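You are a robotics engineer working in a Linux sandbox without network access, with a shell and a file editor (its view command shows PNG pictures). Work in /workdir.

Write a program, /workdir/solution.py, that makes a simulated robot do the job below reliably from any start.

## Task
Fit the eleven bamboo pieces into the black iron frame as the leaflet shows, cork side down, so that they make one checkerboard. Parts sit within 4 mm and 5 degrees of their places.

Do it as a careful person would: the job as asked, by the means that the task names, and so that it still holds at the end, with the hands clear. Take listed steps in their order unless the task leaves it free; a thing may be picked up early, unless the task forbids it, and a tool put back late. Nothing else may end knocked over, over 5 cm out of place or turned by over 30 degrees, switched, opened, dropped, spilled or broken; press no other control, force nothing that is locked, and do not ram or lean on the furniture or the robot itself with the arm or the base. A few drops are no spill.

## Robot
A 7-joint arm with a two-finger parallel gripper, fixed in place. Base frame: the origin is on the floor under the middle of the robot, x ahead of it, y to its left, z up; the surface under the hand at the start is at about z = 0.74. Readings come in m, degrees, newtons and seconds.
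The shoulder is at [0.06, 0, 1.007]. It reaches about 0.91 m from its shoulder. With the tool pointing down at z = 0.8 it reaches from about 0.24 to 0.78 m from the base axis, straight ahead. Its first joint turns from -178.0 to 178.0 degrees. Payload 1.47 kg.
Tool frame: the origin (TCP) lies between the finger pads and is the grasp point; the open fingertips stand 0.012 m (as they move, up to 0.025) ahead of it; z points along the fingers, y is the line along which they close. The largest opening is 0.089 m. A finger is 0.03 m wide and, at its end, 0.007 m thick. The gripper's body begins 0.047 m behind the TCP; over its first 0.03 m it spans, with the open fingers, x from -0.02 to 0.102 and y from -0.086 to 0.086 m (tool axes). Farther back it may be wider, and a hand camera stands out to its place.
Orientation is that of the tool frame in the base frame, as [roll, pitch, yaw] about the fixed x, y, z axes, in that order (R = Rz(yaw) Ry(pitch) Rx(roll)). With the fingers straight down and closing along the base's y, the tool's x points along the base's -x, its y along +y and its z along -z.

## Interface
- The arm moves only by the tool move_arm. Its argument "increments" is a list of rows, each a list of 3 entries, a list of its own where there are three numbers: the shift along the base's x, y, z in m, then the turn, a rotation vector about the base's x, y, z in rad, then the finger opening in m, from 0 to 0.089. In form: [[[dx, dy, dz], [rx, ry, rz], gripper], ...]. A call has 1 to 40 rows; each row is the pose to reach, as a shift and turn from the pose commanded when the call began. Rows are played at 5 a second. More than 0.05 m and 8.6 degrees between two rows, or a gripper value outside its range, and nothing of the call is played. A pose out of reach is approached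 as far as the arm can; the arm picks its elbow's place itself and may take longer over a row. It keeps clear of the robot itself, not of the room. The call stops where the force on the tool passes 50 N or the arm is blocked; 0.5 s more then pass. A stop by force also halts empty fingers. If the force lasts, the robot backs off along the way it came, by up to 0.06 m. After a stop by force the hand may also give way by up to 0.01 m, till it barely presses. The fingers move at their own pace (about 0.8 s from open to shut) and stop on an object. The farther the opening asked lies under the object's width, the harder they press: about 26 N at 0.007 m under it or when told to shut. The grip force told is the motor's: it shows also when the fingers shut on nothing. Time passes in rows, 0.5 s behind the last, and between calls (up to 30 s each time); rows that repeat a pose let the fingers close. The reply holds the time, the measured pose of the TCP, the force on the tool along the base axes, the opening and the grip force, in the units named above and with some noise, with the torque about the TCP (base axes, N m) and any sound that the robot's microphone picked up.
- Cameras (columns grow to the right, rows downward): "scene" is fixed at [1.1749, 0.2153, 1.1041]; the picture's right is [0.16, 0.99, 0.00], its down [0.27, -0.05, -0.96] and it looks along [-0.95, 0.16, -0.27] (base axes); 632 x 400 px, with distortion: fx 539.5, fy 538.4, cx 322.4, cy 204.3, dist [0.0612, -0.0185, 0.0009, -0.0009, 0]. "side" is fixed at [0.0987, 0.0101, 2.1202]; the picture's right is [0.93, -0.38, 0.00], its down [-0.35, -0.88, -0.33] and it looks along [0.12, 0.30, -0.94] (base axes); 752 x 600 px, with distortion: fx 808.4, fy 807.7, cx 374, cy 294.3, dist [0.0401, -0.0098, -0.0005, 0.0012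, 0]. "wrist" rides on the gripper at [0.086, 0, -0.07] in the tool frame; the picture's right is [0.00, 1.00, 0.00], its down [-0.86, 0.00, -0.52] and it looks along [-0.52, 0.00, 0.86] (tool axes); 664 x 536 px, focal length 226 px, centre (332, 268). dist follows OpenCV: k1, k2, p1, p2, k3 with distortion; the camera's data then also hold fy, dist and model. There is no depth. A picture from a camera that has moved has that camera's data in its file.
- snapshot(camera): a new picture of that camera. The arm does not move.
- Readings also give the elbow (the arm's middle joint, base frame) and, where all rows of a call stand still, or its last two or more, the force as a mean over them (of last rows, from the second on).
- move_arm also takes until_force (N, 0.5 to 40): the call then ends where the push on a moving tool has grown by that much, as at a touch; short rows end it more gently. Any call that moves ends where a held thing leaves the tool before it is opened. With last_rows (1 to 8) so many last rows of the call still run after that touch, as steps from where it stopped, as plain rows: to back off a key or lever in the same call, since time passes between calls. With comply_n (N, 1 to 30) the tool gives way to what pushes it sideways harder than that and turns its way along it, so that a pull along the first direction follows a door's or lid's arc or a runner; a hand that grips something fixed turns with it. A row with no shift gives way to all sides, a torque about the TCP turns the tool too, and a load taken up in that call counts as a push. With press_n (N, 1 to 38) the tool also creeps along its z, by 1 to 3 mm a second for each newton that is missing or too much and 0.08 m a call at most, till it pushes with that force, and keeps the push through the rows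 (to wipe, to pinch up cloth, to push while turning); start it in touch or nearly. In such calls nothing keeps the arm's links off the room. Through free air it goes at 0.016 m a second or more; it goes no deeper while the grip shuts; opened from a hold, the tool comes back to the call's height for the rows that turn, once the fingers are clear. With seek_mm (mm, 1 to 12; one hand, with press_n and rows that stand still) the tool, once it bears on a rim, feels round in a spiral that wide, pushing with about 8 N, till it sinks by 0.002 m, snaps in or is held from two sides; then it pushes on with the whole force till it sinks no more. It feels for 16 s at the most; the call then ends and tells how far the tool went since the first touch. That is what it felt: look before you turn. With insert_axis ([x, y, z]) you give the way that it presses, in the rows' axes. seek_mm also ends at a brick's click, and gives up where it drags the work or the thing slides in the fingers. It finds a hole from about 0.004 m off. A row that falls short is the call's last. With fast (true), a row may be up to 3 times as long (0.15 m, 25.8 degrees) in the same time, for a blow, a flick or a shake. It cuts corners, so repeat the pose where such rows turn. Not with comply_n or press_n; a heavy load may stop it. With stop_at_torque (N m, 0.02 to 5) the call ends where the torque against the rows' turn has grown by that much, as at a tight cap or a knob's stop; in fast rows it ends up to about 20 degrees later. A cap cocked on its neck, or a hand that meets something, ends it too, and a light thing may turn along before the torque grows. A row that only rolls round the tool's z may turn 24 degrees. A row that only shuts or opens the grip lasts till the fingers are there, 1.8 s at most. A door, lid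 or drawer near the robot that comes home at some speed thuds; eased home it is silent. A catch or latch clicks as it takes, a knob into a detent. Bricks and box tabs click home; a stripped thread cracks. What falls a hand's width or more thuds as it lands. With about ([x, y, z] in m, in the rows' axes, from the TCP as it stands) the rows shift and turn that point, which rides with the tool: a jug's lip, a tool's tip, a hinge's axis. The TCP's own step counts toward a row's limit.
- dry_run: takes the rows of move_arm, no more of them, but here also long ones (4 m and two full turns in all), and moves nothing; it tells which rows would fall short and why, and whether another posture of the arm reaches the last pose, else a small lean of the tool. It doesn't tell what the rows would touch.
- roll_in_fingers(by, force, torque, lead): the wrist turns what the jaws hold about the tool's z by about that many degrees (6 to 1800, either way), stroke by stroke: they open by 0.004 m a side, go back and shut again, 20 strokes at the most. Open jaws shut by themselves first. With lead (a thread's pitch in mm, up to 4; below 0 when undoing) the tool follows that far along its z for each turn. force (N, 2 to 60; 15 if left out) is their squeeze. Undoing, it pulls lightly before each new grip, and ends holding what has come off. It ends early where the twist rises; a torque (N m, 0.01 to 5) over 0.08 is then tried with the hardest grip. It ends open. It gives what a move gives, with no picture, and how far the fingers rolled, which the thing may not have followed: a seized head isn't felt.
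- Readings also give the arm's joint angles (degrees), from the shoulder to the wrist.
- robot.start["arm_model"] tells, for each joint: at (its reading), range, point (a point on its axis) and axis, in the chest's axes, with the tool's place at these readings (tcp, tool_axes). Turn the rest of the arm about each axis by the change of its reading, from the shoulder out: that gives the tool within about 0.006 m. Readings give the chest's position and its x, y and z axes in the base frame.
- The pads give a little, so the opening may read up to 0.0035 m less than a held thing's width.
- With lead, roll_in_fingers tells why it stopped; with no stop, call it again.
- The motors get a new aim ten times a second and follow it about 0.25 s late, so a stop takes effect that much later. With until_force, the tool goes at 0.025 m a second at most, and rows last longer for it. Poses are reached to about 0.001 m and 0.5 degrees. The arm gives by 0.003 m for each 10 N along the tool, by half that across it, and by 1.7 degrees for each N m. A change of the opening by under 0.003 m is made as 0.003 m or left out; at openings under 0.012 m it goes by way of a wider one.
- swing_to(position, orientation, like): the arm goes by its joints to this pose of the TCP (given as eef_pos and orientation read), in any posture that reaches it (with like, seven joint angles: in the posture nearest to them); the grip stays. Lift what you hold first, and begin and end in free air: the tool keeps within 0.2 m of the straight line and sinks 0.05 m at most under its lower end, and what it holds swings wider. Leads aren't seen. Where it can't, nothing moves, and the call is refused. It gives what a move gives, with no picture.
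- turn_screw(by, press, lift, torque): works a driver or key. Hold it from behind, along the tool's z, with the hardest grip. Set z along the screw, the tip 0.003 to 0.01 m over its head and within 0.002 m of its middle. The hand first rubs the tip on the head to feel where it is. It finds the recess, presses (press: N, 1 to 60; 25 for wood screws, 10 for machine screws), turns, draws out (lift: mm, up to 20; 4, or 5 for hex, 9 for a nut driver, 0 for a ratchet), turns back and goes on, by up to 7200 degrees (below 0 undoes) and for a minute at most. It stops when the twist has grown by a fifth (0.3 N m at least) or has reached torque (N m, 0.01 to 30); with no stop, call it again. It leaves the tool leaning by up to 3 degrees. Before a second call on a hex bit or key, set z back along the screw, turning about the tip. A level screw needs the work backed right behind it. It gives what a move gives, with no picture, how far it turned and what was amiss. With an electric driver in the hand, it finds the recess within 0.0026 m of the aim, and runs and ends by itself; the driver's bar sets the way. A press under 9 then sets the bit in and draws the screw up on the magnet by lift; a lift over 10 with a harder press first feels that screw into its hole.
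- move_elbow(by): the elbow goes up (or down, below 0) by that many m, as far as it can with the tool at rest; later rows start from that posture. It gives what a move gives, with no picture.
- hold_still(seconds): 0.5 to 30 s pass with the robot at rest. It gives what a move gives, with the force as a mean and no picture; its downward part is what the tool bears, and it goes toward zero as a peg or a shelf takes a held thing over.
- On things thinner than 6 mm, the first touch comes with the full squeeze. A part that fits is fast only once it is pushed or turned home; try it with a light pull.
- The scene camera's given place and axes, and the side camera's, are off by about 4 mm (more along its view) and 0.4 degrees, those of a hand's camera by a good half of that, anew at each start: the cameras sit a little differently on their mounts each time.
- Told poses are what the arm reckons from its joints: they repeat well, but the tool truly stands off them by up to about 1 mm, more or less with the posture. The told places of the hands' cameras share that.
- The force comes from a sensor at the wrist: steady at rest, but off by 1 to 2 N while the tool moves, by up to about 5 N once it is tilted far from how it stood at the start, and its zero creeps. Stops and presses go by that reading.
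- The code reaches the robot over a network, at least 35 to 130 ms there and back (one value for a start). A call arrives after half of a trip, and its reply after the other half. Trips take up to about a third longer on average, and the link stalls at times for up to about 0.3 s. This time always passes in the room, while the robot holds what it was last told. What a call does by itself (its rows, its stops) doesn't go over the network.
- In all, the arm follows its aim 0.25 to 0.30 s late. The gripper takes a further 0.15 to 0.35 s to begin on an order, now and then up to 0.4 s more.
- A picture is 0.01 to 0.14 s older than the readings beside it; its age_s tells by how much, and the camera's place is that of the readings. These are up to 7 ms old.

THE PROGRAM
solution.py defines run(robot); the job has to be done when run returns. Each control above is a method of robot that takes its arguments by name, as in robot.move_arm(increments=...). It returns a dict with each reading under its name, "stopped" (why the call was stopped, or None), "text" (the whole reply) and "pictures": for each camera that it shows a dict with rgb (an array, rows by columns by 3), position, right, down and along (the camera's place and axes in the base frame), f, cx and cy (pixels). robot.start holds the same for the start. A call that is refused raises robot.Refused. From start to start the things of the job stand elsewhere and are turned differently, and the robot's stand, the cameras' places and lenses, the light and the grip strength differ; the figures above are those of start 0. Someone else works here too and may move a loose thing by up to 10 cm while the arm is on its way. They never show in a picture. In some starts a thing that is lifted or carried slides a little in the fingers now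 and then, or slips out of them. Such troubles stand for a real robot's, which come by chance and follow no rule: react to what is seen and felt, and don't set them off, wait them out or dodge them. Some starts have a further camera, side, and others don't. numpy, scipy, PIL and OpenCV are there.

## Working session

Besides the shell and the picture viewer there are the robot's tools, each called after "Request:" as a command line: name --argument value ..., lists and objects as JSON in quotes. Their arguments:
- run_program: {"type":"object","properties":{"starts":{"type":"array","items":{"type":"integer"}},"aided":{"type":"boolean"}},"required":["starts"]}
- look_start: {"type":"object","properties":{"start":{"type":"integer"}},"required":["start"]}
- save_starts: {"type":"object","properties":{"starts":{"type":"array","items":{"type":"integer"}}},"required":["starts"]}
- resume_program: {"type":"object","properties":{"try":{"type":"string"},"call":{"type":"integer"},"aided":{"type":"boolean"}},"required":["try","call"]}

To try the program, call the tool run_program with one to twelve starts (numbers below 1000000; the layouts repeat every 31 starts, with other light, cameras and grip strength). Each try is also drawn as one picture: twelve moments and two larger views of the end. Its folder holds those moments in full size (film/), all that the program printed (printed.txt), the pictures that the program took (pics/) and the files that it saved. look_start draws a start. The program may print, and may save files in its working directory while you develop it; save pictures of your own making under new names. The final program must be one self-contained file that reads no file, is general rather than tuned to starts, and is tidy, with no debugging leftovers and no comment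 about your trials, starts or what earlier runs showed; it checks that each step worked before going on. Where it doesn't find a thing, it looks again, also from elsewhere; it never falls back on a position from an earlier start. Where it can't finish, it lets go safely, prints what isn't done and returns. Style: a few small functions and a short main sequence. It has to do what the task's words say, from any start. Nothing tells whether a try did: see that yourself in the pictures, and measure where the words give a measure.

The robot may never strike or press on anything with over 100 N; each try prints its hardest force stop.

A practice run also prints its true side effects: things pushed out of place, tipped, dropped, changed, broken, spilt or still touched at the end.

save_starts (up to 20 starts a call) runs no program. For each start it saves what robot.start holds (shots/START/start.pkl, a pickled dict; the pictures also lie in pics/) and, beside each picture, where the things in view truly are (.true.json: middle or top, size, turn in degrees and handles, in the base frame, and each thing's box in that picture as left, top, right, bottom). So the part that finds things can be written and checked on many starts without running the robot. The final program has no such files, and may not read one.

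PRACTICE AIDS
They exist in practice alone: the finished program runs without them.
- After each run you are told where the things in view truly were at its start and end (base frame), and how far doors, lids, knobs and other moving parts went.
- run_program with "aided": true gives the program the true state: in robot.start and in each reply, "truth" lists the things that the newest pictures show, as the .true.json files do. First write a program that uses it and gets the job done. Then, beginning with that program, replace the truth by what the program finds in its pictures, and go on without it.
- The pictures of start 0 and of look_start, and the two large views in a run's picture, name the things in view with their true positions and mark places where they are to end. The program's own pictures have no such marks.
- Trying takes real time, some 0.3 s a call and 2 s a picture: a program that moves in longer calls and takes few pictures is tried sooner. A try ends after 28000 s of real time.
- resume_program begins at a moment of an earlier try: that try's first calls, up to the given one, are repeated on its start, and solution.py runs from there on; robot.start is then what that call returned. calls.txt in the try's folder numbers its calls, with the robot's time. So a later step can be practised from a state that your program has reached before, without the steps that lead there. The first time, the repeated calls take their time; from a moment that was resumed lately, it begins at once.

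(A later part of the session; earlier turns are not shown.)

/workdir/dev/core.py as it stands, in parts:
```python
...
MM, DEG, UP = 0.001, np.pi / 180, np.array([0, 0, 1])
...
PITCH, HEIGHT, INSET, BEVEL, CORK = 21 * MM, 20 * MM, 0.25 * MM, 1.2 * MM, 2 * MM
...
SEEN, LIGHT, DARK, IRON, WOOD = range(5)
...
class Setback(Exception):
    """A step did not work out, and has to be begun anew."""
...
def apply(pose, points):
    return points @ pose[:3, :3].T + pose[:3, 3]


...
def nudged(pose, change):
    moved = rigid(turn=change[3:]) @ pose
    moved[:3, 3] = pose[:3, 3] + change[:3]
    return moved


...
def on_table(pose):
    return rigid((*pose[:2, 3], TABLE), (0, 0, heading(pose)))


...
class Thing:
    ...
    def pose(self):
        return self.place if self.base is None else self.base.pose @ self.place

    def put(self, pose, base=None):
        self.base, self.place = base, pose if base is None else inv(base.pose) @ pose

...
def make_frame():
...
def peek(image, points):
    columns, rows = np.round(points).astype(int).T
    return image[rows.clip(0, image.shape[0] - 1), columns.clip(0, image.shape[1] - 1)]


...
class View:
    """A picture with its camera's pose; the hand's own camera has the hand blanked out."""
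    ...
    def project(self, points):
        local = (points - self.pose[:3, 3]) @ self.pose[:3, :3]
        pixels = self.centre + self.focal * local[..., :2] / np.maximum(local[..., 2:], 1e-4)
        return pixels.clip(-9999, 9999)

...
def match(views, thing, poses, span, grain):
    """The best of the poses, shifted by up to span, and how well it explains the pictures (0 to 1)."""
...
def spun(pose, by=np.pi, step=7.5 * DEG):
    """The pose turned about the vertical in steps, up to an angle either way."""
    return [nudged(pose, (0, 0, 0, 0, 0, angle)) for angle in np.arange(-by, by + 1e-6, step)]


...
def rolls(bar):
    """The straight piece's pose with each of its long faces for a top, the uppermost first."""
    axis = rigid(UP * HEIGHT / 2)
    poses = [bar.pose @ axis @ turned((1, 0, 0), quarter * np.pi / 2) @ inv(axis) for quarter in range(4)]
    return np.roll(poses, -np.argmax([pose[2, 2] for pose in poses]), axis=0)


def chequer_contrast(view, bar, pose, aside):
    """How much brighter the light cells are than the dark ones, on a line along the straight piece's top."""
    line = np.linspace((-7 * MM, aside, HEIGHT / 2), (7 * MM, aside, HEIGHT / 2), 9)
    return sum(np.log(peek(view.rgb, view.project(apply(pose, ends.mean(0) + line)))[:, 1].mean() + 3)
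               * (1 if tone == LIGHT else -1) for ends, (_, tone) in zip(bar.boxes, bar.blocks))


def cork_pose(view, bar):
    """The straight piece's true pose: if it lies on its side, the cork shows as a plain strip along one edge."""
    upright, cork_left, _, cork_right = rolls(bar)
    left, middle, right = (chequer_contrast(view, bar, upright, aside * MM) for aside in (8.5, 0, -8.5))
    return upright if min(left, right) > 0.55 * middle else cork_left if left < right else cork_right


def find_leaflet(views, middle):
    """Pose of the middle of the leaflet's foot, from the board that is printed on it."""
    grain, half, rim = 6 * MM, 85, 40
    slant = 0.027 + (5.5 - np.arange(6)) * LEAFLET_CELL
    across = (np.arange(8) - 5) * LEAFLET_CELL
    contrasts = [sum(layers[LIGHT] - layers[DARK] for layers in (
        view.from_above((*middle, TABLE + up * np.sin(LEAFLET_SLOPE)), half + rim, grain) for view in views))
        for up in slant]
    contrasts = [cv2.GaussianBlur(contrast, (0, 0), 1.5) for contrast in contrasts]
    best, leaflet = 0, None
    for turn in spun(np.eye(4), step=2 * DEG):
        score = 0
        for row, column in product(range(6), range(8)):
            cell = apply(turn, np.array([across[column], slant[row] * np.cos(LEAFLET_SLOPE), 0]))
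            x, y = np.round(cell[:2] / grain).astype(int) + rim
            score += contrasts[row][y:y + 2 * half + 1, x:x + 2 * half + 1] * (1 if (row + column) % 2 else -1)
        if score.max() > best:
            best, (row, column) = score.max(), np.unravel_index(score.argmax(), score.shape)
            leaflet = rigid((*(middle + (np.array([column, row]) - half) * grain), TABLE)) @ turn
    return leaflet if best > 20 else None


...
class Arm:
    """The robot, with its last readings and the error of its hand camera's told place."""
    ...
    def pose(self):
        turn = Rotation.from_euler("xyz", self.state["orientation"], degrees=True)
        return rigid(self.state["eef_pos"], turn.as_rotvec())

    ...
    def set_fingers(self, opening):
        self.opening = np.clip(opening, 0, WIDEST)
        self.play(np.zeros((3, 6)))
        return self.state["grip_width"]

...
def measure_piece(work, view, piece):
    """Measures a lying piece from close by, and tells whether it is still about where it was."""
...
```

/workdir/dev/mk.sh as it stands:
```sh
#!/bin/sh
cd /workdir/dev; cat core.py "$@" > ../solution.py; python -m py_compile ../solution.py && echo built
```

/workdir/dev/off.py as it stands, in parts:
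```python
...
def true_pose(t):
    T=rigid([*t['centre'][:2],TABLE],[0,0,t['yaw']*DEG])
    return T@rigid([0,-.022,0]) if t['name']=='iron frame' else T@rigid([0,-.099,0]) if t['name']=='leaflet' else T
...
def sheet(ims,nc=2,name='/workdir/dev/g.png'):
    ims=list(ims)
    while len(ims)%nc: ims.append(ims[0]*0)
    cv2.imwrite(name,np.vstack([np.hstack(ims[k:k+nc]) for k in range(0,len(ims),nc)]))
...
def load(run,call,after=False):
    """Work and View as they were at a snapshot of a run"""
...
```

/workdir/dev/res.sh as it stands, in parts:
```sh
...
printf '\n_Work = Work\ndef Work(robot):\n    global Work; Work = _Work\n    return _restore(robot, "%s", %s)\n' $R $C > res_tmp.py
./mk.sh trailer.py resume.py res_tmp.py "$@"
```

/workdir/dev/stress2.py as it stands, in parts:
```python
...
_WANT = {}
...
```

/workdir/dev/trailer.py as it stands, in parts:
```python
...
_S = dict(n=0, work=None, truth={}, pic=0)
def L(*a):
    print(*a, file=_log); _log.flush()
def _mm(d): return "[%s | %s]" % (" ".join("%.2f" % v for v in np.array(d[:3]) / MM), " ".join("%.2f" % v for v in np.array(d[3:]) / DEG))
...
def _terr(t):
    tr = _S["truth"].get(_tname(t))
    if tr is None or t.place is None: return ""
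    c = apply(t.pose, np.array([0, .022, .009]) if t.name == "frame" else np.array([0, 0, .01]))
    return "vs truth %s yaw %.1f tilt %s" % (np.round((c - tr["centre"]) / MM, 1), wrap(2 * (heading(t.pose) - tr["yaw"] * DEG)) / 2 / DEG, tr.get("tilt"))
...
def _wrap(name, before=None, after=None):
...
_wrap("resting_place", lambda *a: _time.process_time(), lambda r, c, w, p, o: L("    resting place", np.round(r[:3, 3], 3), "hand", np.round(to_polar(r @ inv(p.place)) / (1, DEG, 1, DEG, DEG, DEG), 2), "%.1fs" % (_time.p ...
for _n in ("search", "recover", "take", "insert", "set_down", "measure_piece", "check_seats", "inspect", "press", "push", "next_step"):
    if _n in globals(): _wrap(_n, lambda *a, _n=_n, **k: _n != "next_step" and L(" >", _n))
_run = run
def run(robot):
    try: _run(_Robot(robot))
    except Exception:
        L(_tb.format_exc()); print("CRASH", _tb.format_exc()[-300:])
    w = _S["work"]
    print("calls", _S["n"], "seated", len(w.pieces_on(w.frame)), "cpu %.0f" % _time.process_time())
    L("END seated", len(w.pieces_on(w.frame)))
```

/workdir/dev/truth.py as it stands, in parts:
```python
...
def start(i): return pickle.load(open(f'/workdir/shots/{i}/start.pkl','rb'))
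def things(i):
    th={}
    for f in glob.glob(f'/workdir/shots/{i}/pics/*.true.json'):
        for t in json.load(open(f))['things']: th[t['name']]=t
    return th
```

```bash
cd /workdir/dev; cat > ed14.py <<'EOF'
s = open("core.py").read()
a = s.index('def chequer_contrast('); b = s.index('def find_leaflet(')
s = s[:a] + '''def cork_pose(view, bar):
    """The straight piece's true pose: on its side, a reddish strip of cork narrows its chequered face."""
    upright, cork_left, _, cork_right = rolls(bar)
    along, aside = bar.boxes.mean(1)[:, :1] + np.linspace(-7, 7, 9) * MM, np.arange(-12, 12.1, 0.25) * MM
    pixels = np.float32(view.project(apply(upright, np.dstack(np.meshgrid(along, aside, [HEIGHT])))))
    colours = cv2.remap(view.rgb, pixels, None, cv2.INTER_LINEAR).reshape(len(aside), 4, -1, 3).mean(2)
    contrast = colours[..., 1] @ (1, -3, 3, -1)
    if (contrast / np.median(contrast) > 0.5).sum() * 0.25 * MM > HEIGHT - 0.8 * CORK:
        return upright
    redness = (colours / np.median(colours[:, 0], axis=0) @ (1, -1, 0)).min(1)
    return cork_left if aside[redness.argmax()] > 0 else cork_right


''' + s[b:]
open("core.py", "w").write(s)
EOF
python ed14.py
cat > t35.py <<'EOF'
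from off import *
out=pickle.load(open('t34.pkl','rb')); import collections
C=collections.Counter(); ims=[]
for x in out:
    r=x[-1]
    w,v=load(r[0],r[1]); p=w.bar; p.put(rolls(p)[x[1]],p.base); measure_piece(w,v,p)
    q=cork_pose(v,p); t=round(np.arccos(np.clip(q[2,2],-1,1))/DEG/90); C[round(r[4]/90),t]+=1
    if round(r[4]/90)!=t: print(x, np.round(apply(inv(rolls(p)[0]),v.pose[:3,3]),3))
    if x[1]==0 and r[4]>45 and len(ims)<27:
        sc=2; im=cv2.resize((255*(v.rgb[:,:,::-1]/255)**.8).astype('u1'),None,fx=sc,fy=sc,interpolation=cv2.INTER_CUBIC)
        m=v.project(apply(q,np.array([0,0,-.004])))*sc; cv2.circle(im,tuple(m.astype(int)),4,(0,255,0) if t else (0,0,255),-1)
        c=(v.project(apply(rolls(p)[0],np.array([0,0,HEIGHT])))*sc).astype(int); ims.append(im[c[1]-170:c[1]+110,c[0]-65:c[0]+65])
print(C); sheet(ims,9)
EOF
python t35.py
```

```text
(90, 0, np.float64(19.0), np.float32(0.1064499), np.float32(0.10576314), ('026_start143', 260, 'measure_piece', 0.9, 90, 0)) [ 0.087 -0.002  0.153]
(90, 1, np.float64(19.25), np.float32(0.10790807), np.float32(0.10808784), ('026_start143', 260, 'measure_piece', 0.9, 90, 0)) [ 0.086 -0.002  0.153]
(90, 3, np.float64(19.25), np.float32(0.108370006), np.float32(0.10894781), ('026_start143', 260, 'measure_piece', 0.9, 90, 0)) [ 0.086 -0.002  0.153]
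Counter({(0, 0): 180, (1, 1): 72, (1, 0): 3})
```

View /workdir/dev/g.png

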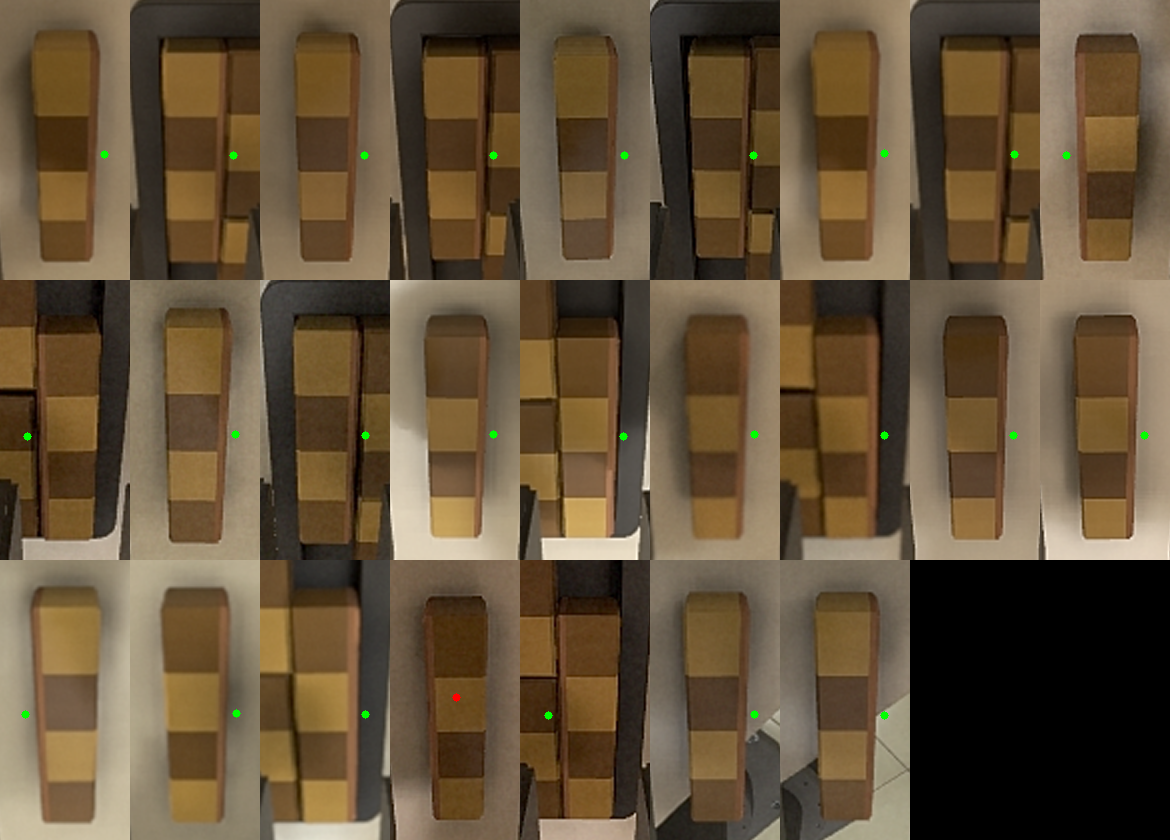

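```bash
cd /workdir/dev; cat > t36.py <<'EOF'
from off import *
out=pickle.load(open('t34.pkl','rb')); R=[]
for x in out:
    r=x[-1]
    w,v=load(r[0],r[1]); bar=w.bar; bar.put(rolls(bar)[x[1]],bar.base); measure_piece(w,v,bar)
    along, aside = bar.boxes.mean(1)[:, :1] + np.linspace(-7, 7, 9) * MM, np.arange(-12, 12.1, 0.25) * MM
    pixels = np.float32(v.project(apply(rolls(bar)[0], np.dstack(np.meshgrid(along, aside, [HEIGHT])))))
    R.append((r[4],cv2.remap(v.rgb, pixels, None, cv2.INTER_LINEAR).reshape(len(aside), 4, -1, 3)))
pickle.dump(R,open('t36.pkl','wb'))
EOF
python t36.py; cat > t37.py <<'EOF'
import pickle,numpy as np
R=pickle.load(open('t36.pkl','rb'))
def v1(c,th,f,near):
    g=c[...,1]
    s=np.diff(g.mean(2),axis=1) if not near else g[:,1:,:near].mean(2)-g[:,:-1,-near:].mean(2)
    return (f(s/np.median(s,axis=0),axis=1)>th).sum()*.25
for name,a in dict(min3=(.3,np.min,0),min4=(.4,np.min,0),min5=(.5,np.min,0),med5=(.5,np.median,0),nmin3=(.3,np.min,3),nmin4=(.4,np.min,3),nmed=(.5,np.median,3)).items():
    u=sorted(v1(c,*a) for t,c in R if t<5); s=sorted(v1(c,*a) for t,c in R if t>45)
    print(name,'upright',u[:5],'side',s[-5:])
EOF
python t37.py | sed 's/np.float64//g'
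```

```text
min3 upright [(18.5), (18.75), (19.0), (19.0), (19.25)] side [(17.25), (17.5), (17.5), (17.5), (17.5)]
min4 upright [(18.25), (18.5), (18.75), (19.0), (19.0)] side [(17.25), (17.25), (17.25), (17.25), (17.5)]
min5 upright [(18.0), (18.25), (18.5), (18.75), (18.75)] side [(17.0), (17.0), (17.0), (17.0), (17.25)]
med5 upright [(19.25), (19.5), (19.5), (19.5), (19.5)] side [(17.25), (17.25), (17.5), (17.5), (17.5)]
nmin3 upright [(19.0), (19.0), (19.25), (19.25), (19.25)] side [(17.25), (17.25), (17.5), (17.5), (17.5)]
nmin4 upright [(18.75), (19.0), (19.0), (19.0), (19.0)] side [(17.25), (17.25), (17.25), (17.25), (17.5)]
nmed upright [(19.5), (19.5), (19.5), (19.5), (19.5)] side [(17.25), (17.5), (17.5), (17.5), (17.75)]
```

```bash
cd /workdir/dev; python - <<'EOF'
s = open("core.py").read()
a='''    contrast = colours[..., 1] @ (1, -3, 3, -1)
    if (contrast / np.median(contrast) > 0.5).sum() * 0.25 * MM > HEIGHT - 0.8 * CORK:
'''
b='''    steps = np.diff(colours[..., 1])
    chequered = np.median(steps / np.median(steps, axis=0), axis=1) > 0.5
    if chequered.sum() * 0.25 * MM > HEIGHT - 0.8 * CORK:
'''
assert a in s; open("core.py","w").write(s.replace(a,b))
t=open("trailer.py").read()
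t=t.replace('"press", "push", ','"press", "push", "check_cork", ')
t=t.replace('_run = run\n','''_wrap("cork_pose", None, lambda r, c, v, bar: L("    CORK mytilt %.0f" % (np.arccos(np.clip(r[2, 2], -1, 1)) / DEG), _terr(bar)))
_run = run
''')
t=t.replace('"cpu %.0f" % _time.process_time())','"cpu %.0f" % _time.process_time(), "tilted", {n: t["tilt"] for n, t in _S["truth"].items() if "bamboo" in n and t.get("tilt", 0) > 2})')
open("trailer.py","w").write(t)
EOF
python t35.py
cat > stress4.py <<'EOF'

# only the long bar is turned over first, and it is dropped over the board and its slot
_random_drops = dict(left=2)
_useful4 = useful_grips
def useful_grips(work, piece, face):
    if not _WANT:
        _random.seed(int(abs(work.frame.pose[0, 3]) * 2000))
        _WANT.update({p: 0 for p in work.pieces}); _WANT[work.bar] = _random.choice([1, 1, 2]); L("DROP plan", _WANT[work.bar])
    return _useful4(work, piece, face)
_settle4 = Arm.settle
def _settle5(self, goal):
    w = _S["work"]; _random.seed(_S["n"] * 1000 + int(abs(self.pose[0, 3]) * 1e4))
    if _random_drops["left"] and w.bar.base is self:
        _random_drops["left"] -= 1
        change = np.array([_random.uniform(-.003, .003), _random.choice([-.012, -.009, -.006, .006, .011]), _random.uniform(0, .015), 0, 0, _random.uniform(-5, 5) * DEG]); L("DROP beside", _mm(change))
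        _settle4(self, nudged(goal, change))
        self.set_fingers(self.state["grip_width"] + 0.02); self.opening = self.state["grip_width"]
        raise Setback("stopped in row 1: the held thing left the tool (test)")
    _settle4(self, goal)
Arm.settle = _settle5
EOF
cp core.py core_v10.py; ./mk.sh trailer.py stress2.py stress4.py
```

```text
Counter({(0, 0): 180, (1, 1): 75})
built
```

Request:
run_program --starts '[156,159,163,167]' --aided true

```text
start 156: the program ran to its end; ended at 1540 s after 785 calls; force stops 0; side effects: none; picture: runs/027_start156/film.png
truly, at the start (base frame, m): iron frame middle [0.562, -0.005, 0.749], turned -94.0 degrees; long bamboo piece middle [0.362, -0.038, 0.75], turned -101.0 degrees; square bamboo piece middle [0.37, -0.217, 0.75], turned -164.0 degrees; corner bamboo piece middle [0.638, -0.235, 0.75], turned 153.0 degrees; hooked bamboo piece middle [0.434, 0.144, 0.75], turned -97.0 degrees; stepped bamboo piece middle [0.342, 0.059, 0.75], turned -171.0 degrees; tee bamboo piece middle [0.41, 0.289, 0.75], turned -37.0 degrees; notched bamboo piece middle [0.593, -0.153, 0.75], turned 18.0 degrees; thick bamboo piece middle [0.54, 0.159, 0.75], turned 89.0 degrees; zigzag bamboo piece middle [0.648, 0.264, 0.75], turned -170.0 degrees; angle bamboo piece middle [0.459, -0.176, 0.75], turned -112.0 degrees; crooked bamboo piece middle [0.532, 0.268, 0.75], turned -28.0 degrees; leaflet middle [0.787, -0.01, 0.873], turned -90.0 degrees; corn holder middle [0.521, 0.366, 0.749], turned 70.0 degrees
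truly, at the end (base frame, m): iron frame middle [0.562, -0.005, 0.749], turned -94.0 degrees; long bamboo piece middle [0.362, -0.038, 0.75], turned -101.0 degrees; square bamboo piece middle [0.37, -0.217, 0.75], turned -164.0 degrees; corner bamboo piece middle [0.638, -0.235, 0.75], turned 153.0 degrees; hooked bamboo piece middle [0.434, 0.144, 0.75], turned -97.0 degrees; stepped bamboo piece middle [0.342, 0.059, 0.75], turned -171.0 degrees; tee bamboo piece middle [0.41, 0.289, 0.75], turned -37.0 degrees; notched bamboo piece middle [0.593, -0.153, 0.75], turned 18.0 degrees; thick bamboo piece middle [0.54, 0.159, 0.75], turned 89.0 degrees; zigzag bamboo piece middle [0.648, 0.264, 0.75], turned -170.0 degrees; angle bamboo piece middle [0.459, -0.176, 0.75], turned -112.0 degrees; crooked bamboo piece middle [0.532, 0.268, 0.75], turned -28.0 degrees; half corn cob middle [0.378, 0.59, 0.762], turned -94.0 degrees; half corn cob middle [0.378, 0.41, 0.762], turned -100.0 degrees; half corn cob middle [0.373, 0.76, 0.762], turned -82.0 degrees; corn holder middle [0.504, 0.453, 0.749], turned 30.0 degrees
Not done: piece 1, piece 2, piece 3, piece 4, piece 5, piece 6, piece 7, piece 8, piece 9, piece 10, piece 11. Last setback: piece 4 is not to be seen.
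calls 785 seated 0 cpu 247 tilted {}

start 159: the program ran to its end; ended at 757 s after 418 calls; force stops 0; side effects: none; picture: runs/027_start159/film.png
truly, at the start (base frame, m): iron frame middle [0.36, 0.565, 0.749], turned 0.0 degrees; long bamboo piece middle [0.178, 0.47, 0.75], turned -83.0 degrees; square bamboo piece middle [0.397, 0.423, 0.75], turned 53.0 degrees; corner bamboo piece middle [0.617, 0.35, 0.75], turned 171.0 degrees; hooked bamboo piece middle [0.318, 0.398, 0.75], turned -21.0 degrees; stepped bamboo piece middle [0.539, 0.475, 0.75], turned -33.0 degrees; tee bamboo piece middle [0.226, 0.363, 0.75], turned -41.0 degrees; notched bamboo piece middle [0.607, 0.562, 0.75], turned -11.0 degrees; thick bamboo piece middle [0.182, 0.608, 0.75], turned -40.0 degrees; zigzag bamboo piece middle [0.07, 0.716, 0.75], turned -136.0 degrees; angle bamboo piece middle [0.448, 0.334, 0.75], turned 146.0 degrees; crooked bamboo piece middle [0.108, 0.392, 0.75], turned -13.0 degrees; half corn cob middle [-0.06, 0.378, 0.762], turned -10.0 degrees; corn holder middle [-0.016, 0.52, 0.749], turned 160.0 degrees; corn holder middle [-0.103, 0.504, 0.749], turned 120.0 degrees; corn holder middle [-0.057, 0.616, 0.749], turned -165.0 degrees
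truly, at the end (base frame, m): iron frame middle [0.36, 0.565, 0.749], turned 0.0 degrees; long bamboo piece middle [0.319, 0.491, 0.758], turned 0.0 degrees; square bamboo piece middle [0.361, 0.523, 0.758], turned 180.0 degrees; corner bamboo piece middle [0.297, 0.544, 0.758], turned 0.0 degrees; hooked bamboo piece middle [0.381, 0.512, 0.758], turned 0.0 degrees; stepped bamboo piece middle [0.297, 0.575, 0.758], turned 1.0 degrees; tee bamboo piece middle [0.423, 0.553, 0.758], turned 0.0 degrees; notched bamboo piece middle [0.413, 0.585, 0.758], turned 0.0 degrees; thick bamboo piece middle [0.423, 0.512, 0.758], turned 0.0 degrees; zigzag bamboo piece middle [0.329, 0.575, 0.758], turned 0.0 degrees; angle bamboo piece middle [0.308, 0.534, 0.758], turned -1.0 degrees; crooked bamboo piece middle [0.371, 0.575, 0.758], turned 0.0 degrees; leaflet middle [0.36, 0.787, 0.873], turned 0.0 degrees; corn holder middle [-0.016, 0.52, 0.749], turned 160.0 degrees; corn holder middle [-0.057, 0.616, 0.749], turned -165.0 degrees; half corn cob middle [-0.06, 0.378, 0.762], turned -10.0 degrees
All eleven pieces sit in the frame.
calls 418 seated 11 cpu 73 tilted {}

start 163: the program ran to its end; ended at 642 s after 365 calls; force stops 0; side effects: none; picture: runs/027_start163/film.png
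truly, at the start (base frame, m): iron frame middle [0.41, 0.515, 0.749], turned 0.0 degrees; long bamboo piece middle [0.49, 0.311, 0.75], turned -118.0 degrees; square bamboo piece middle [0.356, 0.344, 0.75], turned -81.0 degrees; corner bamboo piece middle [0.636, 0.298, 0.75], turned -6.0 degrees; hooked bamboo piece middle [0.203, 0.293, 0.75], turned 175.0 degrees; stepped bamboo piece middle [0.661, 0.492, 0.75], turned -42.0 degrees; tee bamboo piece middle [0.267, 0.448, 0.75], turned 88.0 degrees; notched bamboo piece middle [0.567, 0.514, 0.75], turned 57.0 degrees; thick bamboo piece middle [0.262, 0.54, 0.75], turned -173.0 degrees; zigzag bamboo piece middle [0.171, 0.529, 0.75], turned 134.0 degrees; angle bamboo piece middle [0.639, 0.383, 0.75], turned 167.0 degrees; crooked bamboo piece middle [0.163, 0.418, 0.75], turned -123.0 degrees; corn holder middle [0.034, 0.47, 0.749], turned 160.0 degrees; half corn cob middle [-0.01, 0.328, 0.762], turned -10.0 degrees; corn holder middle [-0.007, 0.566, 0.749], turned -165.0 degrees; corn holder middle [-0.053, 0.454, 0.749], turned 120.0 degrees
truly, at the end (base frame, m): iron frame middle [0.41, 0.515, 0.749], turned 0.0 degrees; long bamboo piece middle [0.368, 0.441, 0.758], turned 0.0 degrees; square bamboo piece middle [0.41, 0.473, 0.758], turned 0.0 degrees; corner bamboo piece middle [0.347, 0.494, 0.758], turned 0.0 degrees; hooked bamboo piece middle [0.431, 0.462, 0.758], turned 0.0 degrees; stepped bamboo piece middle [0.347, 0.525, 0.758], turned 0.0 degrees; tee bamboo piece middle [0.474, 0.504, 0.758], turned 0.0 degrees; notched bamboo piece middle [0.462, 0.535, 0.758], turned 0.0 degrees; thick bamboo piece middle [0.473, 0.462, 0.758], turned 0.0 degrees; zigzag bamboo piece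 middle [0.379, 0.525, 0.758], turned 0.0 degrees; angle bamboo piece middle [0.357, 0.484, 0.758], turned 0.0 degrees; crooked bamboo piece middle [0.421, 0.525, 0.758], turned 0.0 degrees; leaflet middle [0.433, 0.727, 0.873], turned 1.0 degrees; corn holder middle [0.034, 0.47, 0.749], turned 160.0 degrees; corn holder middle [-0.007, 0.566, 0.749], turned -165.0 degrees; half corn cob middle [-0.01, 0.328, 0.762], turned -10.0 degrees
All eleven pieces sit in the frame.
calls 365 seated 11 cpu 67 tilted {}

start 167: the program ran to its end; ended at 797 s after 450 calls; force stops 0; side effects: none; picture: runs/027_start167/film.png
truly, at the start (base frame, m): iron frame middle [0.406, 0.517, 0.749], turned 1.0 degrees; long bamboo piece middle [0.386, 0.363, 0.75], turned -45.0 degrees; square bamboo piece middle [0.668, 0.465, 0.75], turned -125.0 degrees; corner bamboo piece middle [0.365, 0.281, 0.75], turned 19.0 degrees; hooked bamboo piece middle [0.258, 0.305, 0.75], turned 142.0 degrees; stepped bamboo piece middle [0.604, 0.337, 0.75], turned -162.0 degrees; tee bamboo piece middle [0.204, 0.446, 0.75], turned -147.0 degrees; notched bamboo piece middle [0.578, 0.467, 0.75], turned -164.0 degrees; thick bamboo piece middle [0.22, 0.551, 0.75], turned -159.0 degrees; zigzag bamboo piece middle [0.118, 0.542, 0.75], turned -100.0 degrees; angle bamboo piece middle [0.663, 0.624, 0.75], turned -158.0 degrees; crooked bamboo piece middle [0.16, 0.326, 0.75], turned -95.0 degrees; half corn cob middle [-0.01, 0.328, 0.762], turned -10.0 degrees; corn holder middle [-0.053, 0.454, 0.749], turned 120.0 degrees; corn holder middle [0.034, 0.47, 0.749], turned 160.0 degrees; half corn cob middle [-0.19, 0.328, 0.762], turned -4.0 degrees
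truly, at the end (base frame, m): iron frame middle [0.406, 0.517, 0.749], turned 1.0 degrees; long bamboo piece middle [0.364, 0.443, 0.758], turned 1.0 degrees; square bamboo piece middle [0.406, 0.475, 0.758], turned 0.0 degrees; corner bamboo piece middle [0.342, 0.495, 0.758], turned 0.0 degrees; hooked bamboo piece middle [0.427, 0.465, 0.758], turned 0.0 degrees; stepped bamboo piece middle [0.342, 0.526, 0.758], turned 0.0 degrees; tee bamboo piece middle [0.468, 0.506, 0.758], turned 1.0 degrees; notched bamboo piece middle [0.458, 0.538, 0.758], turned 0.0 degrees; thick bamboo piece middle [0.468, 0.464, 0.758], turned 0.0 degrees; zigzag bamboo piece middle [0.374, 0.527, 0.758], turned 1.0 degrees; angle bamboo piece middle [0.353, 0.485, 0.758], turned 0.0 degrees; crooked bamboo piece middle [0.416, 0.527, 0.758], turned 1.0 degrees; leaflet middle [0.389, 0.729, 0.873], turned -1.0 degrees; corn holder middle [0.034, 0.47, 0.749], turned 160.0 degrees; corn holder middle [-0.007, 0.566, 0.749], turned -165.0 degrees; half corn cob middle [-0.01, 0.328, 0.762], turned -10.0 degrees
All eleven pieces sit in the frame.
calls 450 seated 11 cpu 88 tilted {}
```

```bash
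cd /workdir/dev; head -45 ../runs/027_start156/log.txt | cut -c1-250; python - <<'EOF'
import cv2,glob,numpy as np
fs=sorted(glob.glob('/workdir/runs/027_start156/pics/*_wrist.png'))[:6]
ims=[cv2.resize(cv2.imread(f),None,fx=.62,fy=.62,interpolation=cv2.INTER_AREA) for f in fs]
cv2.imwrite('g.png',np.vstack([np.hstack(ims[:3]),np.hstack(ims[3:6])]))
EOF
```

```text
  #1 move n3  t1 pos [0.4659, 0.0385, 1.0758] ori [-180.0, 0.1, 179.9] g88.8/0 F[0.1, 0.1, 0.2] J[87, -38, -59, 112, -32, 90, -146] 
  #2 move n0  t3 pos [0.4662, 0.0389, 1.0748] ori [-180.0, 0.0, 179.9] g88.8/0 F[0.0, 0.1, 0.1] J[51, -18, -38, 113, -12, 81, -164] 
  #3 swin n0  t7 pos [0.4667, 0.0384, 1.0752] ori [-179.9, 0.1, 5.3] g88.8/0 F[-0.2, 0.1, 0.0] J[6, -14, -1, 113, 0, 80, 0] 
  #4 move n1  t8 pos [0.4664, 0.0389, 1.0752] ori [-179.9, 0.1, 5.4] g88.8/0 F[-0.1, 0.1, 0.1] J[6, -14, -1, 114, 0, 80, 0] 
  #5 move n0  t9 pos [0.4665, 0.0389, 1.0752] ori [-179.9, 0.1, 5.4] g88.8/0 F[-0.1, 0.1, 0.1] J[6, -14, -1, 114, 0, 80, 0] 
  #6 swin n0  t9 pos [0.4671, 0.038, 1.0751] ori [-179.9, 0.1, 5.4] g88.8/0 F[-0.1, 0.0, 0.3] J[6, -14, -1, 113, 0, 80, 0] 
  #7 move n13  t13 pos [0.3892, 0.3763, 1.0193] ori [-180.0, -25.0, 48.4] g88.8/0 F[0.1, 0.1, 0.0] J[28, -13, 20, 131, 8, 37, -5] 
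  #8 snapshot
    fit frame n1 0.81 moved [3.19 -2.10 0.00 | -0.00 0.00 -0.59]  vs truth [ -2.8 614.8   0. ] yaw -86.2 tilt 0 mytilt 0
  #9 move n9  t15 pos [0.5796, 0.2086, 1.0208] ori [179.9, -24.9, 22.4] g88.8/0 F[0.0, 0.1, -0.1] J[13, -1, 9, 118, 0, 38, -1] 
  #10 snapshot
  #11 move n15  t19 pos [0.4795, 0.2724, 1.0199] ori [180.0, 0.0, 122.6] g88.8/0 F[0.1, 0.2, 0.1] J[18, 4, 15, 103, -1, 73, -89] 
  #12 snapshot
  #13 move n21  t24 pos [0.2556, 0.46, 1.0202] ori [179.9, -0.4, -22.9] g88.8/0 F[0.0, 0.1, 0.2] J[42, 5, 27, 103, -3, 73, 92] 
  #14 snapshot
  #15 move n15  t27 pos [0.1774, 0.5475, 1.0194] ori [179.9, -24.8, 78.1] g88.8/0 F[0.2, 0.1, 0.1] J[44, -1, 33, 118, 1, 38, -1] 
  #16 snapshot
    stock missing [('piece 4', [0.593, -0.153, 0.75], 0), ('piece 6', [0.638, -0.235, 0.75], 0), ('piece 7', [0.459, -0.176, 0.75], 0), ('piece 8', [0.37, -0.217, 0.75], 0), ('piece 9', [0.362, -0.038, 0.75], 0)]
survey mount [0.66 1.08 2.04 | 0.13 -0.00 -0.06] leaflet [  0.688   0.122 -90.   ] missing ['piece 4', 'piece 6', 'piece 7', 'piece 8', 'piece 9']
 > search
  #17 move n16  t34 pos [0.4671, 0.3996, 0.9198] ori [179.9, 0.0, -25.7] g88.8/0 F[0.2, -0.1, 0.0] J[33, 22, 13, 97, -6, 62, 74] 
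  #18 snapshot
  #19 move n12  t37 pos [0.3975, 0.3949, 0.92] ori [-179.8, 0.0, 49.6] g88.8/0 F[-0.1, 0.0, 0.1] J[26, 13, 25, 110, -6, 58, 4] 
  #20 snapshot
  #21 move n11  t40 pos [0.3913, 0.4648, 0.9208] ori [-179.9, 0.0, 124.5] g88.8/0 F[0.1, 0.1, 0.0] J[25, 25, 35, 96, -16, 64, -60] 
  #22 snapshot
    stock missing [('piece 4', [0.593, -0.153, 0.75], 0), ('piece 6', [0.638, -0.235, 0.75], 0), ('piece 7', [0.459, -0.176, 0.75], 0), ('piece 8', [0.37, -0.217, 0.75], 0), ('piece 9', [0.362, -0.038, 0.75], 0)]
    fit piece 4 n1 0.03 moved [0.91 -0.27 -1.82 | -6.06 -2.58 -2.11]  vs truth [ 20.3 781.3   6.1] yaw -20.0 tilt 0 mytilt 7
    fit piece 4 n1 0.03 moved [5.91 5.14 0.00 | -0.00 -0.00 2.44]  vs truth [ 26.2 786.5   0. ] yaw -17.6 tilt 0 mytilt 0
  #23 move n22  t47 pos [0.5981, 0.1873, 0.9192] ori [-180.0, 0.2, -34.2] g88.8/0 F[-0.1, 0.2, -0.1] J[17, 22, 2, 97, -1, 62, 54] 
  #24 move n4  t48 pos [0.6112, 0.1432, 0.9203] ori [179.8, -0.3, -55.3] g88.8/0 F[0.1, 0.2, 0.2] J[17, 21, -2, 97, 1, 62, 70] 
  #25 snapshot
  #26 move n11  t51 pos [0.5502, 0.173, 0.9201] ori [-180.0, 0.1, 19.8] g88.8/0 F[0.3, 0.2, 0.1] J[12, 12, 8, 110, -2, 58, 1] 
  #27 snapshot
  #28 move n11  t54 pos [0.5791, 0.2368, 0.9202] ori [179.9, 0.2, 94.2] g88.8/0 F[0.1, -0.1, 0.1] J[9, 22, 18, 97, -8, 62, -64] 
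  #29 snapshot
    stock missing [('piece 4', [0.593, -0.153, 0.75], 0), ('piece 6', [0.638, -0.235, 0.75], 0), ('piece 7', [0.459, -0.176, 0.75], 0), ('piece 8', [0.37, -0.217, 0.75], 0)]
    fit piece 4 n1 0.55 moved [0.00 0.00 0.00 | 0.00 0.00 0.00]  vs truth [ 19.8 780.5   8. ] yaw -18.1 tilt 0 mytilt 0
    fit piece 4 n1 0.55 moved [0.00 0.00 0.00 | 0.00 0.00 0.00]  vs truth [ 19.8 780.5   0. ] yaw -18.1 tilt 0 mytilt 0
  #30 move n16  t60 pos [0.2115, 0.5492, 0.9201] ori [180.0, -0.3, 4.5] g88.8/0 F[0.1, 0.2, 0.1] J[58, 22, 19, 97, -8, 62, 76] 
  #31 snapshot
  #32 move n11  t63 pos [0.1559, 0.5114, 0.9199] ori [-179.9, 0.2, 79.5] g88.8/0 F[0.3, 0.1, 0.1] J[50, 14, 32, 110, -9, 59, 6] 
  #33 snapshot
  #34 move n12  t66 pos [0.1145, 0.5675, 0.9196] ori [-179.9, -0.1, 154.6] g88.8/0 F[0.1, 0.1, 0.2] J[49, 27, 42, 96, -20, 64, -57] 
  #35 snapshot
```

View /workdir/dev/g.png

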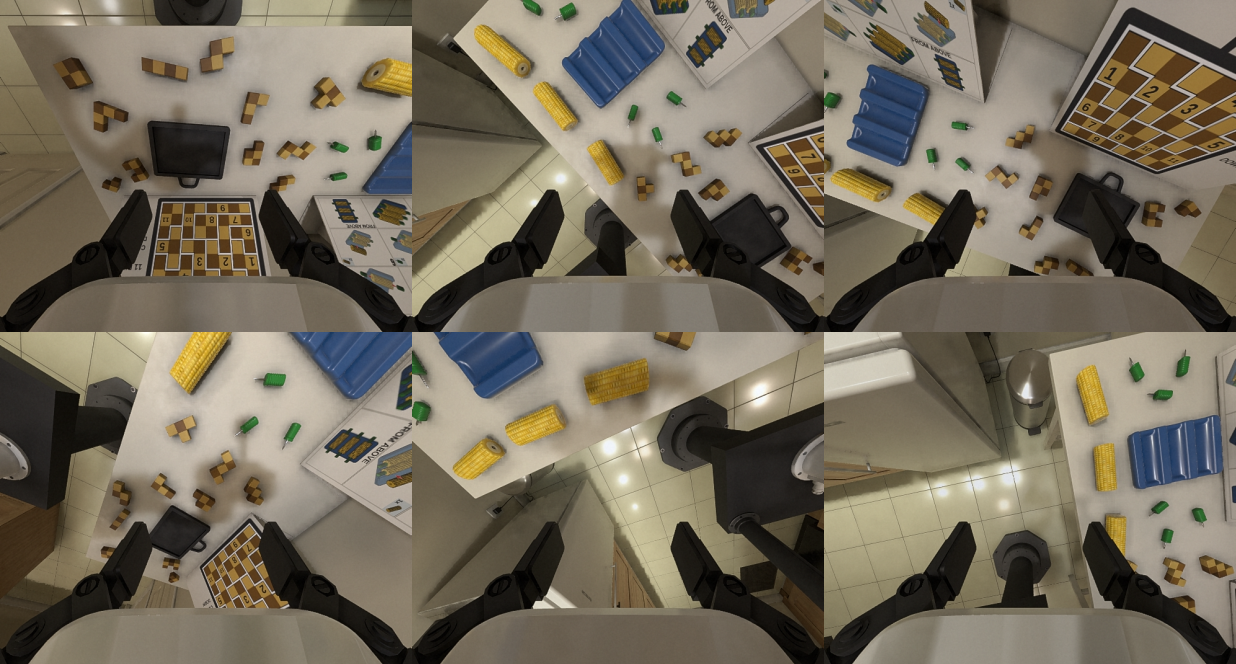

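Request:
save_starts --starts '[156,201,202,203,204,205,206,207,208,209,210,211,212,213,214,215,216,217,218,219]'

```text
shots/156: start.pkl, pics/000_scene.true.json, pics/000_wrist.true.json, pics/000_side.true.json
shots/201: start.pkl, pics/000_scene.true.json, pics/000_wrist.true.json, pics/000_side.true.json
shots/202: start.pkl, pics/000_scene.true.json, pics/000_wrist.true.json, pics/000_side.true.json
shots/203: start.pkl, pics/000_scene.true.json, pics/000_wrist.true.json, pics/000_side.true.json
shots/204: start.pkl, pics/000_scene.true.json, pics/000_wrist.true.json, pics/000_side.true.json
shots/205: start.pkl, pics/000_scene.true.json, pics/000_wrist.true.json, pics/000_side.true.json
shots/206: start.pkl, pics/000_scene.true.json, pics/000_wrist.true.json, pics/000_side.true.json
shots/207: start.pkl, pics/000_scene.true.json, pics/000_wrist.true.json, pics/000_side.true.json
shots/208: start.pkl, pics/000_scene.true.json, pics/000_wrist.true.json, pics/000_side.true.json
shots/209: start.pkl, pics/000_scene.true.json, pics/000_wrist.true.json, pics/000_side.true.json
shots/210: start.pkl, pics/000_scene.true.json, pics/000_wrist.true.json, pics/000_side.true.json
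shots/211: start.pkl, pics/000_scene.true.json, pics/000_wrist.true.json, pics/000_side.true.json
shots/212: start.pkl, pics/000_scene.true.json, pics/000_wrist.true.json, pics/000_side.true.json
shots/213: start.pkl, pics/000_scene.true.json, pics/000_wrist.true.json, pics/000_side.true.json
shots/214: start.pkl, pics/000_scene.true.json, pics/000_wrist.true.json, pics/000_side.true.json
shots/215: start.pkl, pics/000_scene.true.json, pics/000_wrist.true.json, pics/000_side.true.json
shots/216: start.pkl, pics/000_scene.true.json, pics/000_wrist.true.json, pics/000_side.true.json
shots/217: start.pkl, pics/000_scene.true.json, pics/000_wrist.true.json, pics/000_side.true.json
shots/218: start.pkl, pics/000_scene.true.json, pics/000_wrist.true.json, pics/000_side.true.json
shots/219: start.pkl, pics/000_scene.true.json, pics/000_wrist.true.json, pics/000_side.true.json
```

```bash
cd /workdir/dev; cat truth.py | head -30; python - <<'EOF'
import json,glob,collections
c=collections.Counter()
for f in glob.glob('/workdir/shots/*/pics/*.true.json'):
    d=json.load(open(f)); d=d if isinstance(d,list) else d.get('things',d)
    for t in d:
        if 'bamboo' not in t['name']: c[t['name']]+=1
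print(c)
EOF
```

```text
import pickle,json,glob,os,numpy as np
def start(i): return pickle.load(open(f'/workdir/shots/{i}/start.pkl','rb'))
def things(i):
    th={}
    for f in glob.glob(f'/workdir/shots/{i}/pics/*.true.json'):
        for t in json.load(open(f))['things']: th[t['name']]=t
    return th
Counter({'corn holder': 213, 'iron frame': 165, 'half corn cob': 102, 'leaflet': 27, 'corn dish': 3})
```

Request:
save_starts --starts '[220,221,222,223,224,225,226,227,228,229,230,231,232,233,234,235,236,237,238,239]'

```text
shots/220: start.pkl, pics/000_scene.true.json, pics/000_wrist.true.json, pics/000_side.true.json
shots/221: start.pkl, pics/000_scene.true.json, pics/000_wrist.true.json, pics/000_side.true.json
shots/222: start.pkl, pics/000_scene.true.json, pics/000_wrist.true.json, pics/000_side.true.json
shots/223: start.pkl, pics/000_scene.true.json, pics/000_wrist.true.json, pics/000_side.true.json
shots/224: start.pkl, pics/000_scene.true.json, pics/000_wrist.true.json, pics/000_side.true.json
shots/225: start.pkl, pics/000_scene.true.json, pics/000_wrist.true.json, pics/000_side.true.json
shots/226: start.pkl, pics/000_scene.true.json, pics/000_wrist.true.json, pics/000_side.true.json
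shots/227: start.pkl, pics/000_scene.true.json, pics/000_wrist.true.json, pics/000_side.true.json
shots/228: start.pkl, pics/000_scene.true.json, pics/000_wrist.true.json, pics/000_side.true.json
shots/229: start.pkl, pics/000_scene.true.json, pics/000_wrist.true.json, pics/000_side.true.json
shots/230: start.pkl, pics/000_scene.true.json, pics/000_wrist.true.json, pics/000_side.true.json
shots/231: start.pkl, pics/000_scene.true.json, pics/000_wrist.true.json, pics/000_side.true.json
shots/232: start.pkl, pics/000_scene.true.json, pics/000_wrist.true.json, pics/000_side.true.json
shots/233: start.pkl, pics/000_scene.true.json, pics/000_wrist.true.json, pics/000_side.true.json
shots/234: start.pkl, pics/000_scene.true.json, pics/000_wrist.true.json, pics/000_side.true.json
shots/235: start.pkl, pics/000_scene.true.json, pics/000_wrist.true.json, pics/000_side.true.json
shots/236: start.pkl, pics/000_scene.true.json, pics/000_wrist.true.json, pics/000_side.true.json
shots/237: start.pkl, pics/000_scene.true.json, pics/000_wrist.true.json, pics/000_side.true.json
shots/238: start.pkl, pics/000_scene.true.json, pics/000_wrist.true.json, pics/000_side.true.json
shots/239: start.pkl, pics/000_scene.true.json, pics/000_wrist.true.json, pics/000_side.true.json
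```

```bash
cd /workdir/dev; python - <<'EOF'
import cv2,numpy as np
from truth import *
ims=[]
for i in range(201,233):
    s=start(i); im=s['pictures']['wrist']['rgb'][:440,:,::-1]
    im=cv2.resize(im,(300,199),interpolation=cv2.INTER_AREA); cv2.putText(im,'%d L%d'%(i,i%31),(3,14),0,.5,(0,255,255),1); ims.append(im)
cv2.imwrite('g.png',np.vstack([np.hstack(ims[k:k+5]) for k in range(0,30,5)]))
EOF
```

```text
(no output)
```

View /workdir/dev/g.png

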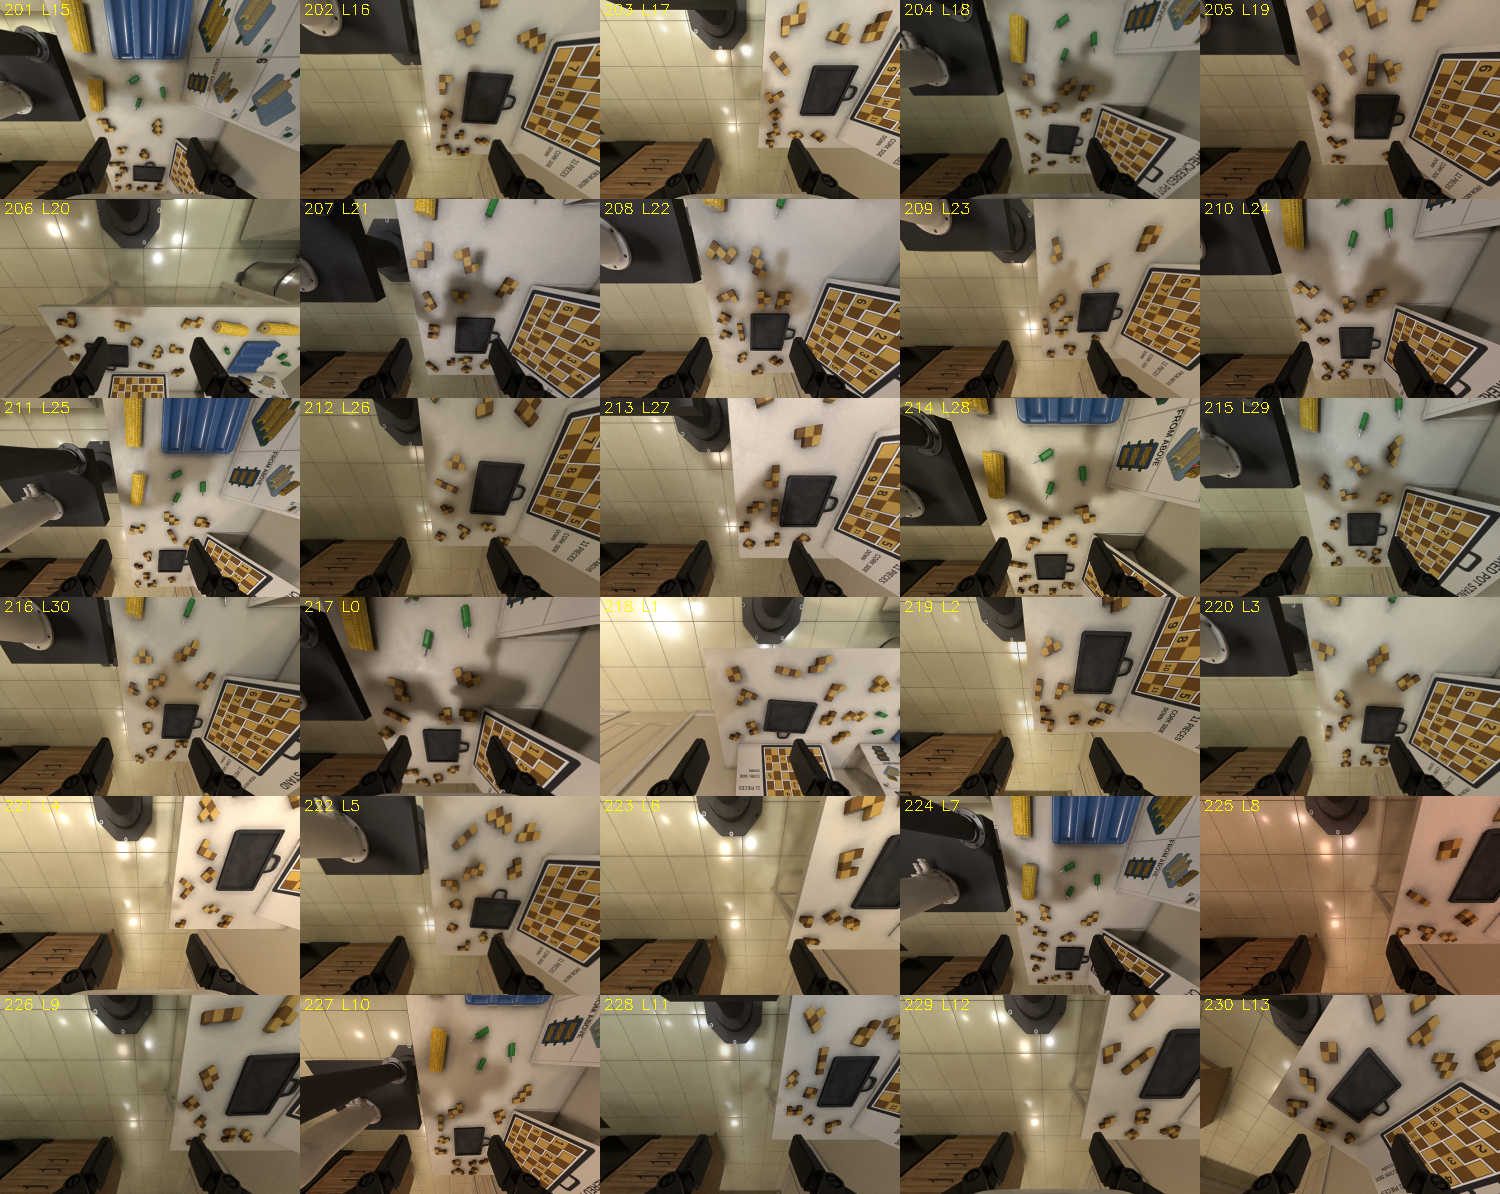

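```bash
cd /workdir/dev; cat > t38.py <<'EOF'
from off import *
from truth import *
import os
starts=sorted(int(x) for x in os.listdir('/workdir/shots'))
mode=sys.argv[1]
F=[];B=[];bad=[];sh=[]
for i in starts:
    s=start(i); th=things(i); arm=Arm(types.SimpleNamespace(start=s)); frame=make_frame()
    views={name:View(p,arm if name=='wrist' else None) for name,p in s['pictures'].items()}
    T=true_pose(th['iron frame'])
    if mode=='colour':
      for name,v in views.items():
        level=np.log(cv2.GaussianBlur(v.rgb,(0,0),.8)+3); px=level[v.layers[0]>0][::7]; wh=px.min(1); level-=np.median(px[wh>=np.percentile(wh,80)],axis=0)
        warm=level[...,0]-level[...,2]
        pts=v.project(apply(T,np.array(list(product(np.linspace(-.08,.08,9),np.linspace(-.06,.06,7),[.01])))))
        ok=(peek(v.layers[0],pts)>0)&(peek(v.layers[IRON],pts)>.5)
        if name=='wrist' and ok.sum()>20: F.append(np.percentile(peek(warm,pts)[ok],[5,50,95]))
        blue=(warm<-.6)&(v.layers[0]>0)
        if name=='wrist' and blue.sum()>3000: B.append(np.percentile(warm[blue],[5,50,95]))
    else:
        pose,share=match(list(views.values()),frame,spun(on_table(arm.pose),np.pi/2),.65,8*MM)
        e=norm(pose[:2,3]-T[:2,3]); sh.append(share)
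        if e>.05: bad.append((i,round(float(e),2),round(float(share),2),len(views)))
if mode=='colour':
    print('frame warm',np.round(np.min(F,0),2),np.round(np.max(F,0),2),'tray',np.round(np.min(B,0),2),np.round(np.max(B,0),2))
else: print(len(starts),'bad',bad,'shares',np.round(np.percentile(sh,[0,10,50,100]),2))
EOF
python t38.py colour & python t38.py guess; wait
```

```text
frame warm [-0.19 -0.14 -0.11] [0.   0.14 0.28] tray [-1.25 -0.89 -0.66] [-0.9  -0.77 -0.63]
75 bad [(17, 0.95, 0.79, 3), (23, 0.91, 0.78, 3), (24, 0.92, 0.8, 3), (156, 0.61, 0.7, 3), (202, 0.86, 0.67, 3), (221, 0.81, 0.83, 3), (223, 0.9, 0.83, 3), (225, 0.92, 0.81, 3), (226, 0.86, 0.83, 3), (229, 0.91, 0.8, 3), (230, 0.85, 0.68, 3), (233, 0.41, 0.73, 3)] shares [0.67 0.74 0.8  0.86]
```

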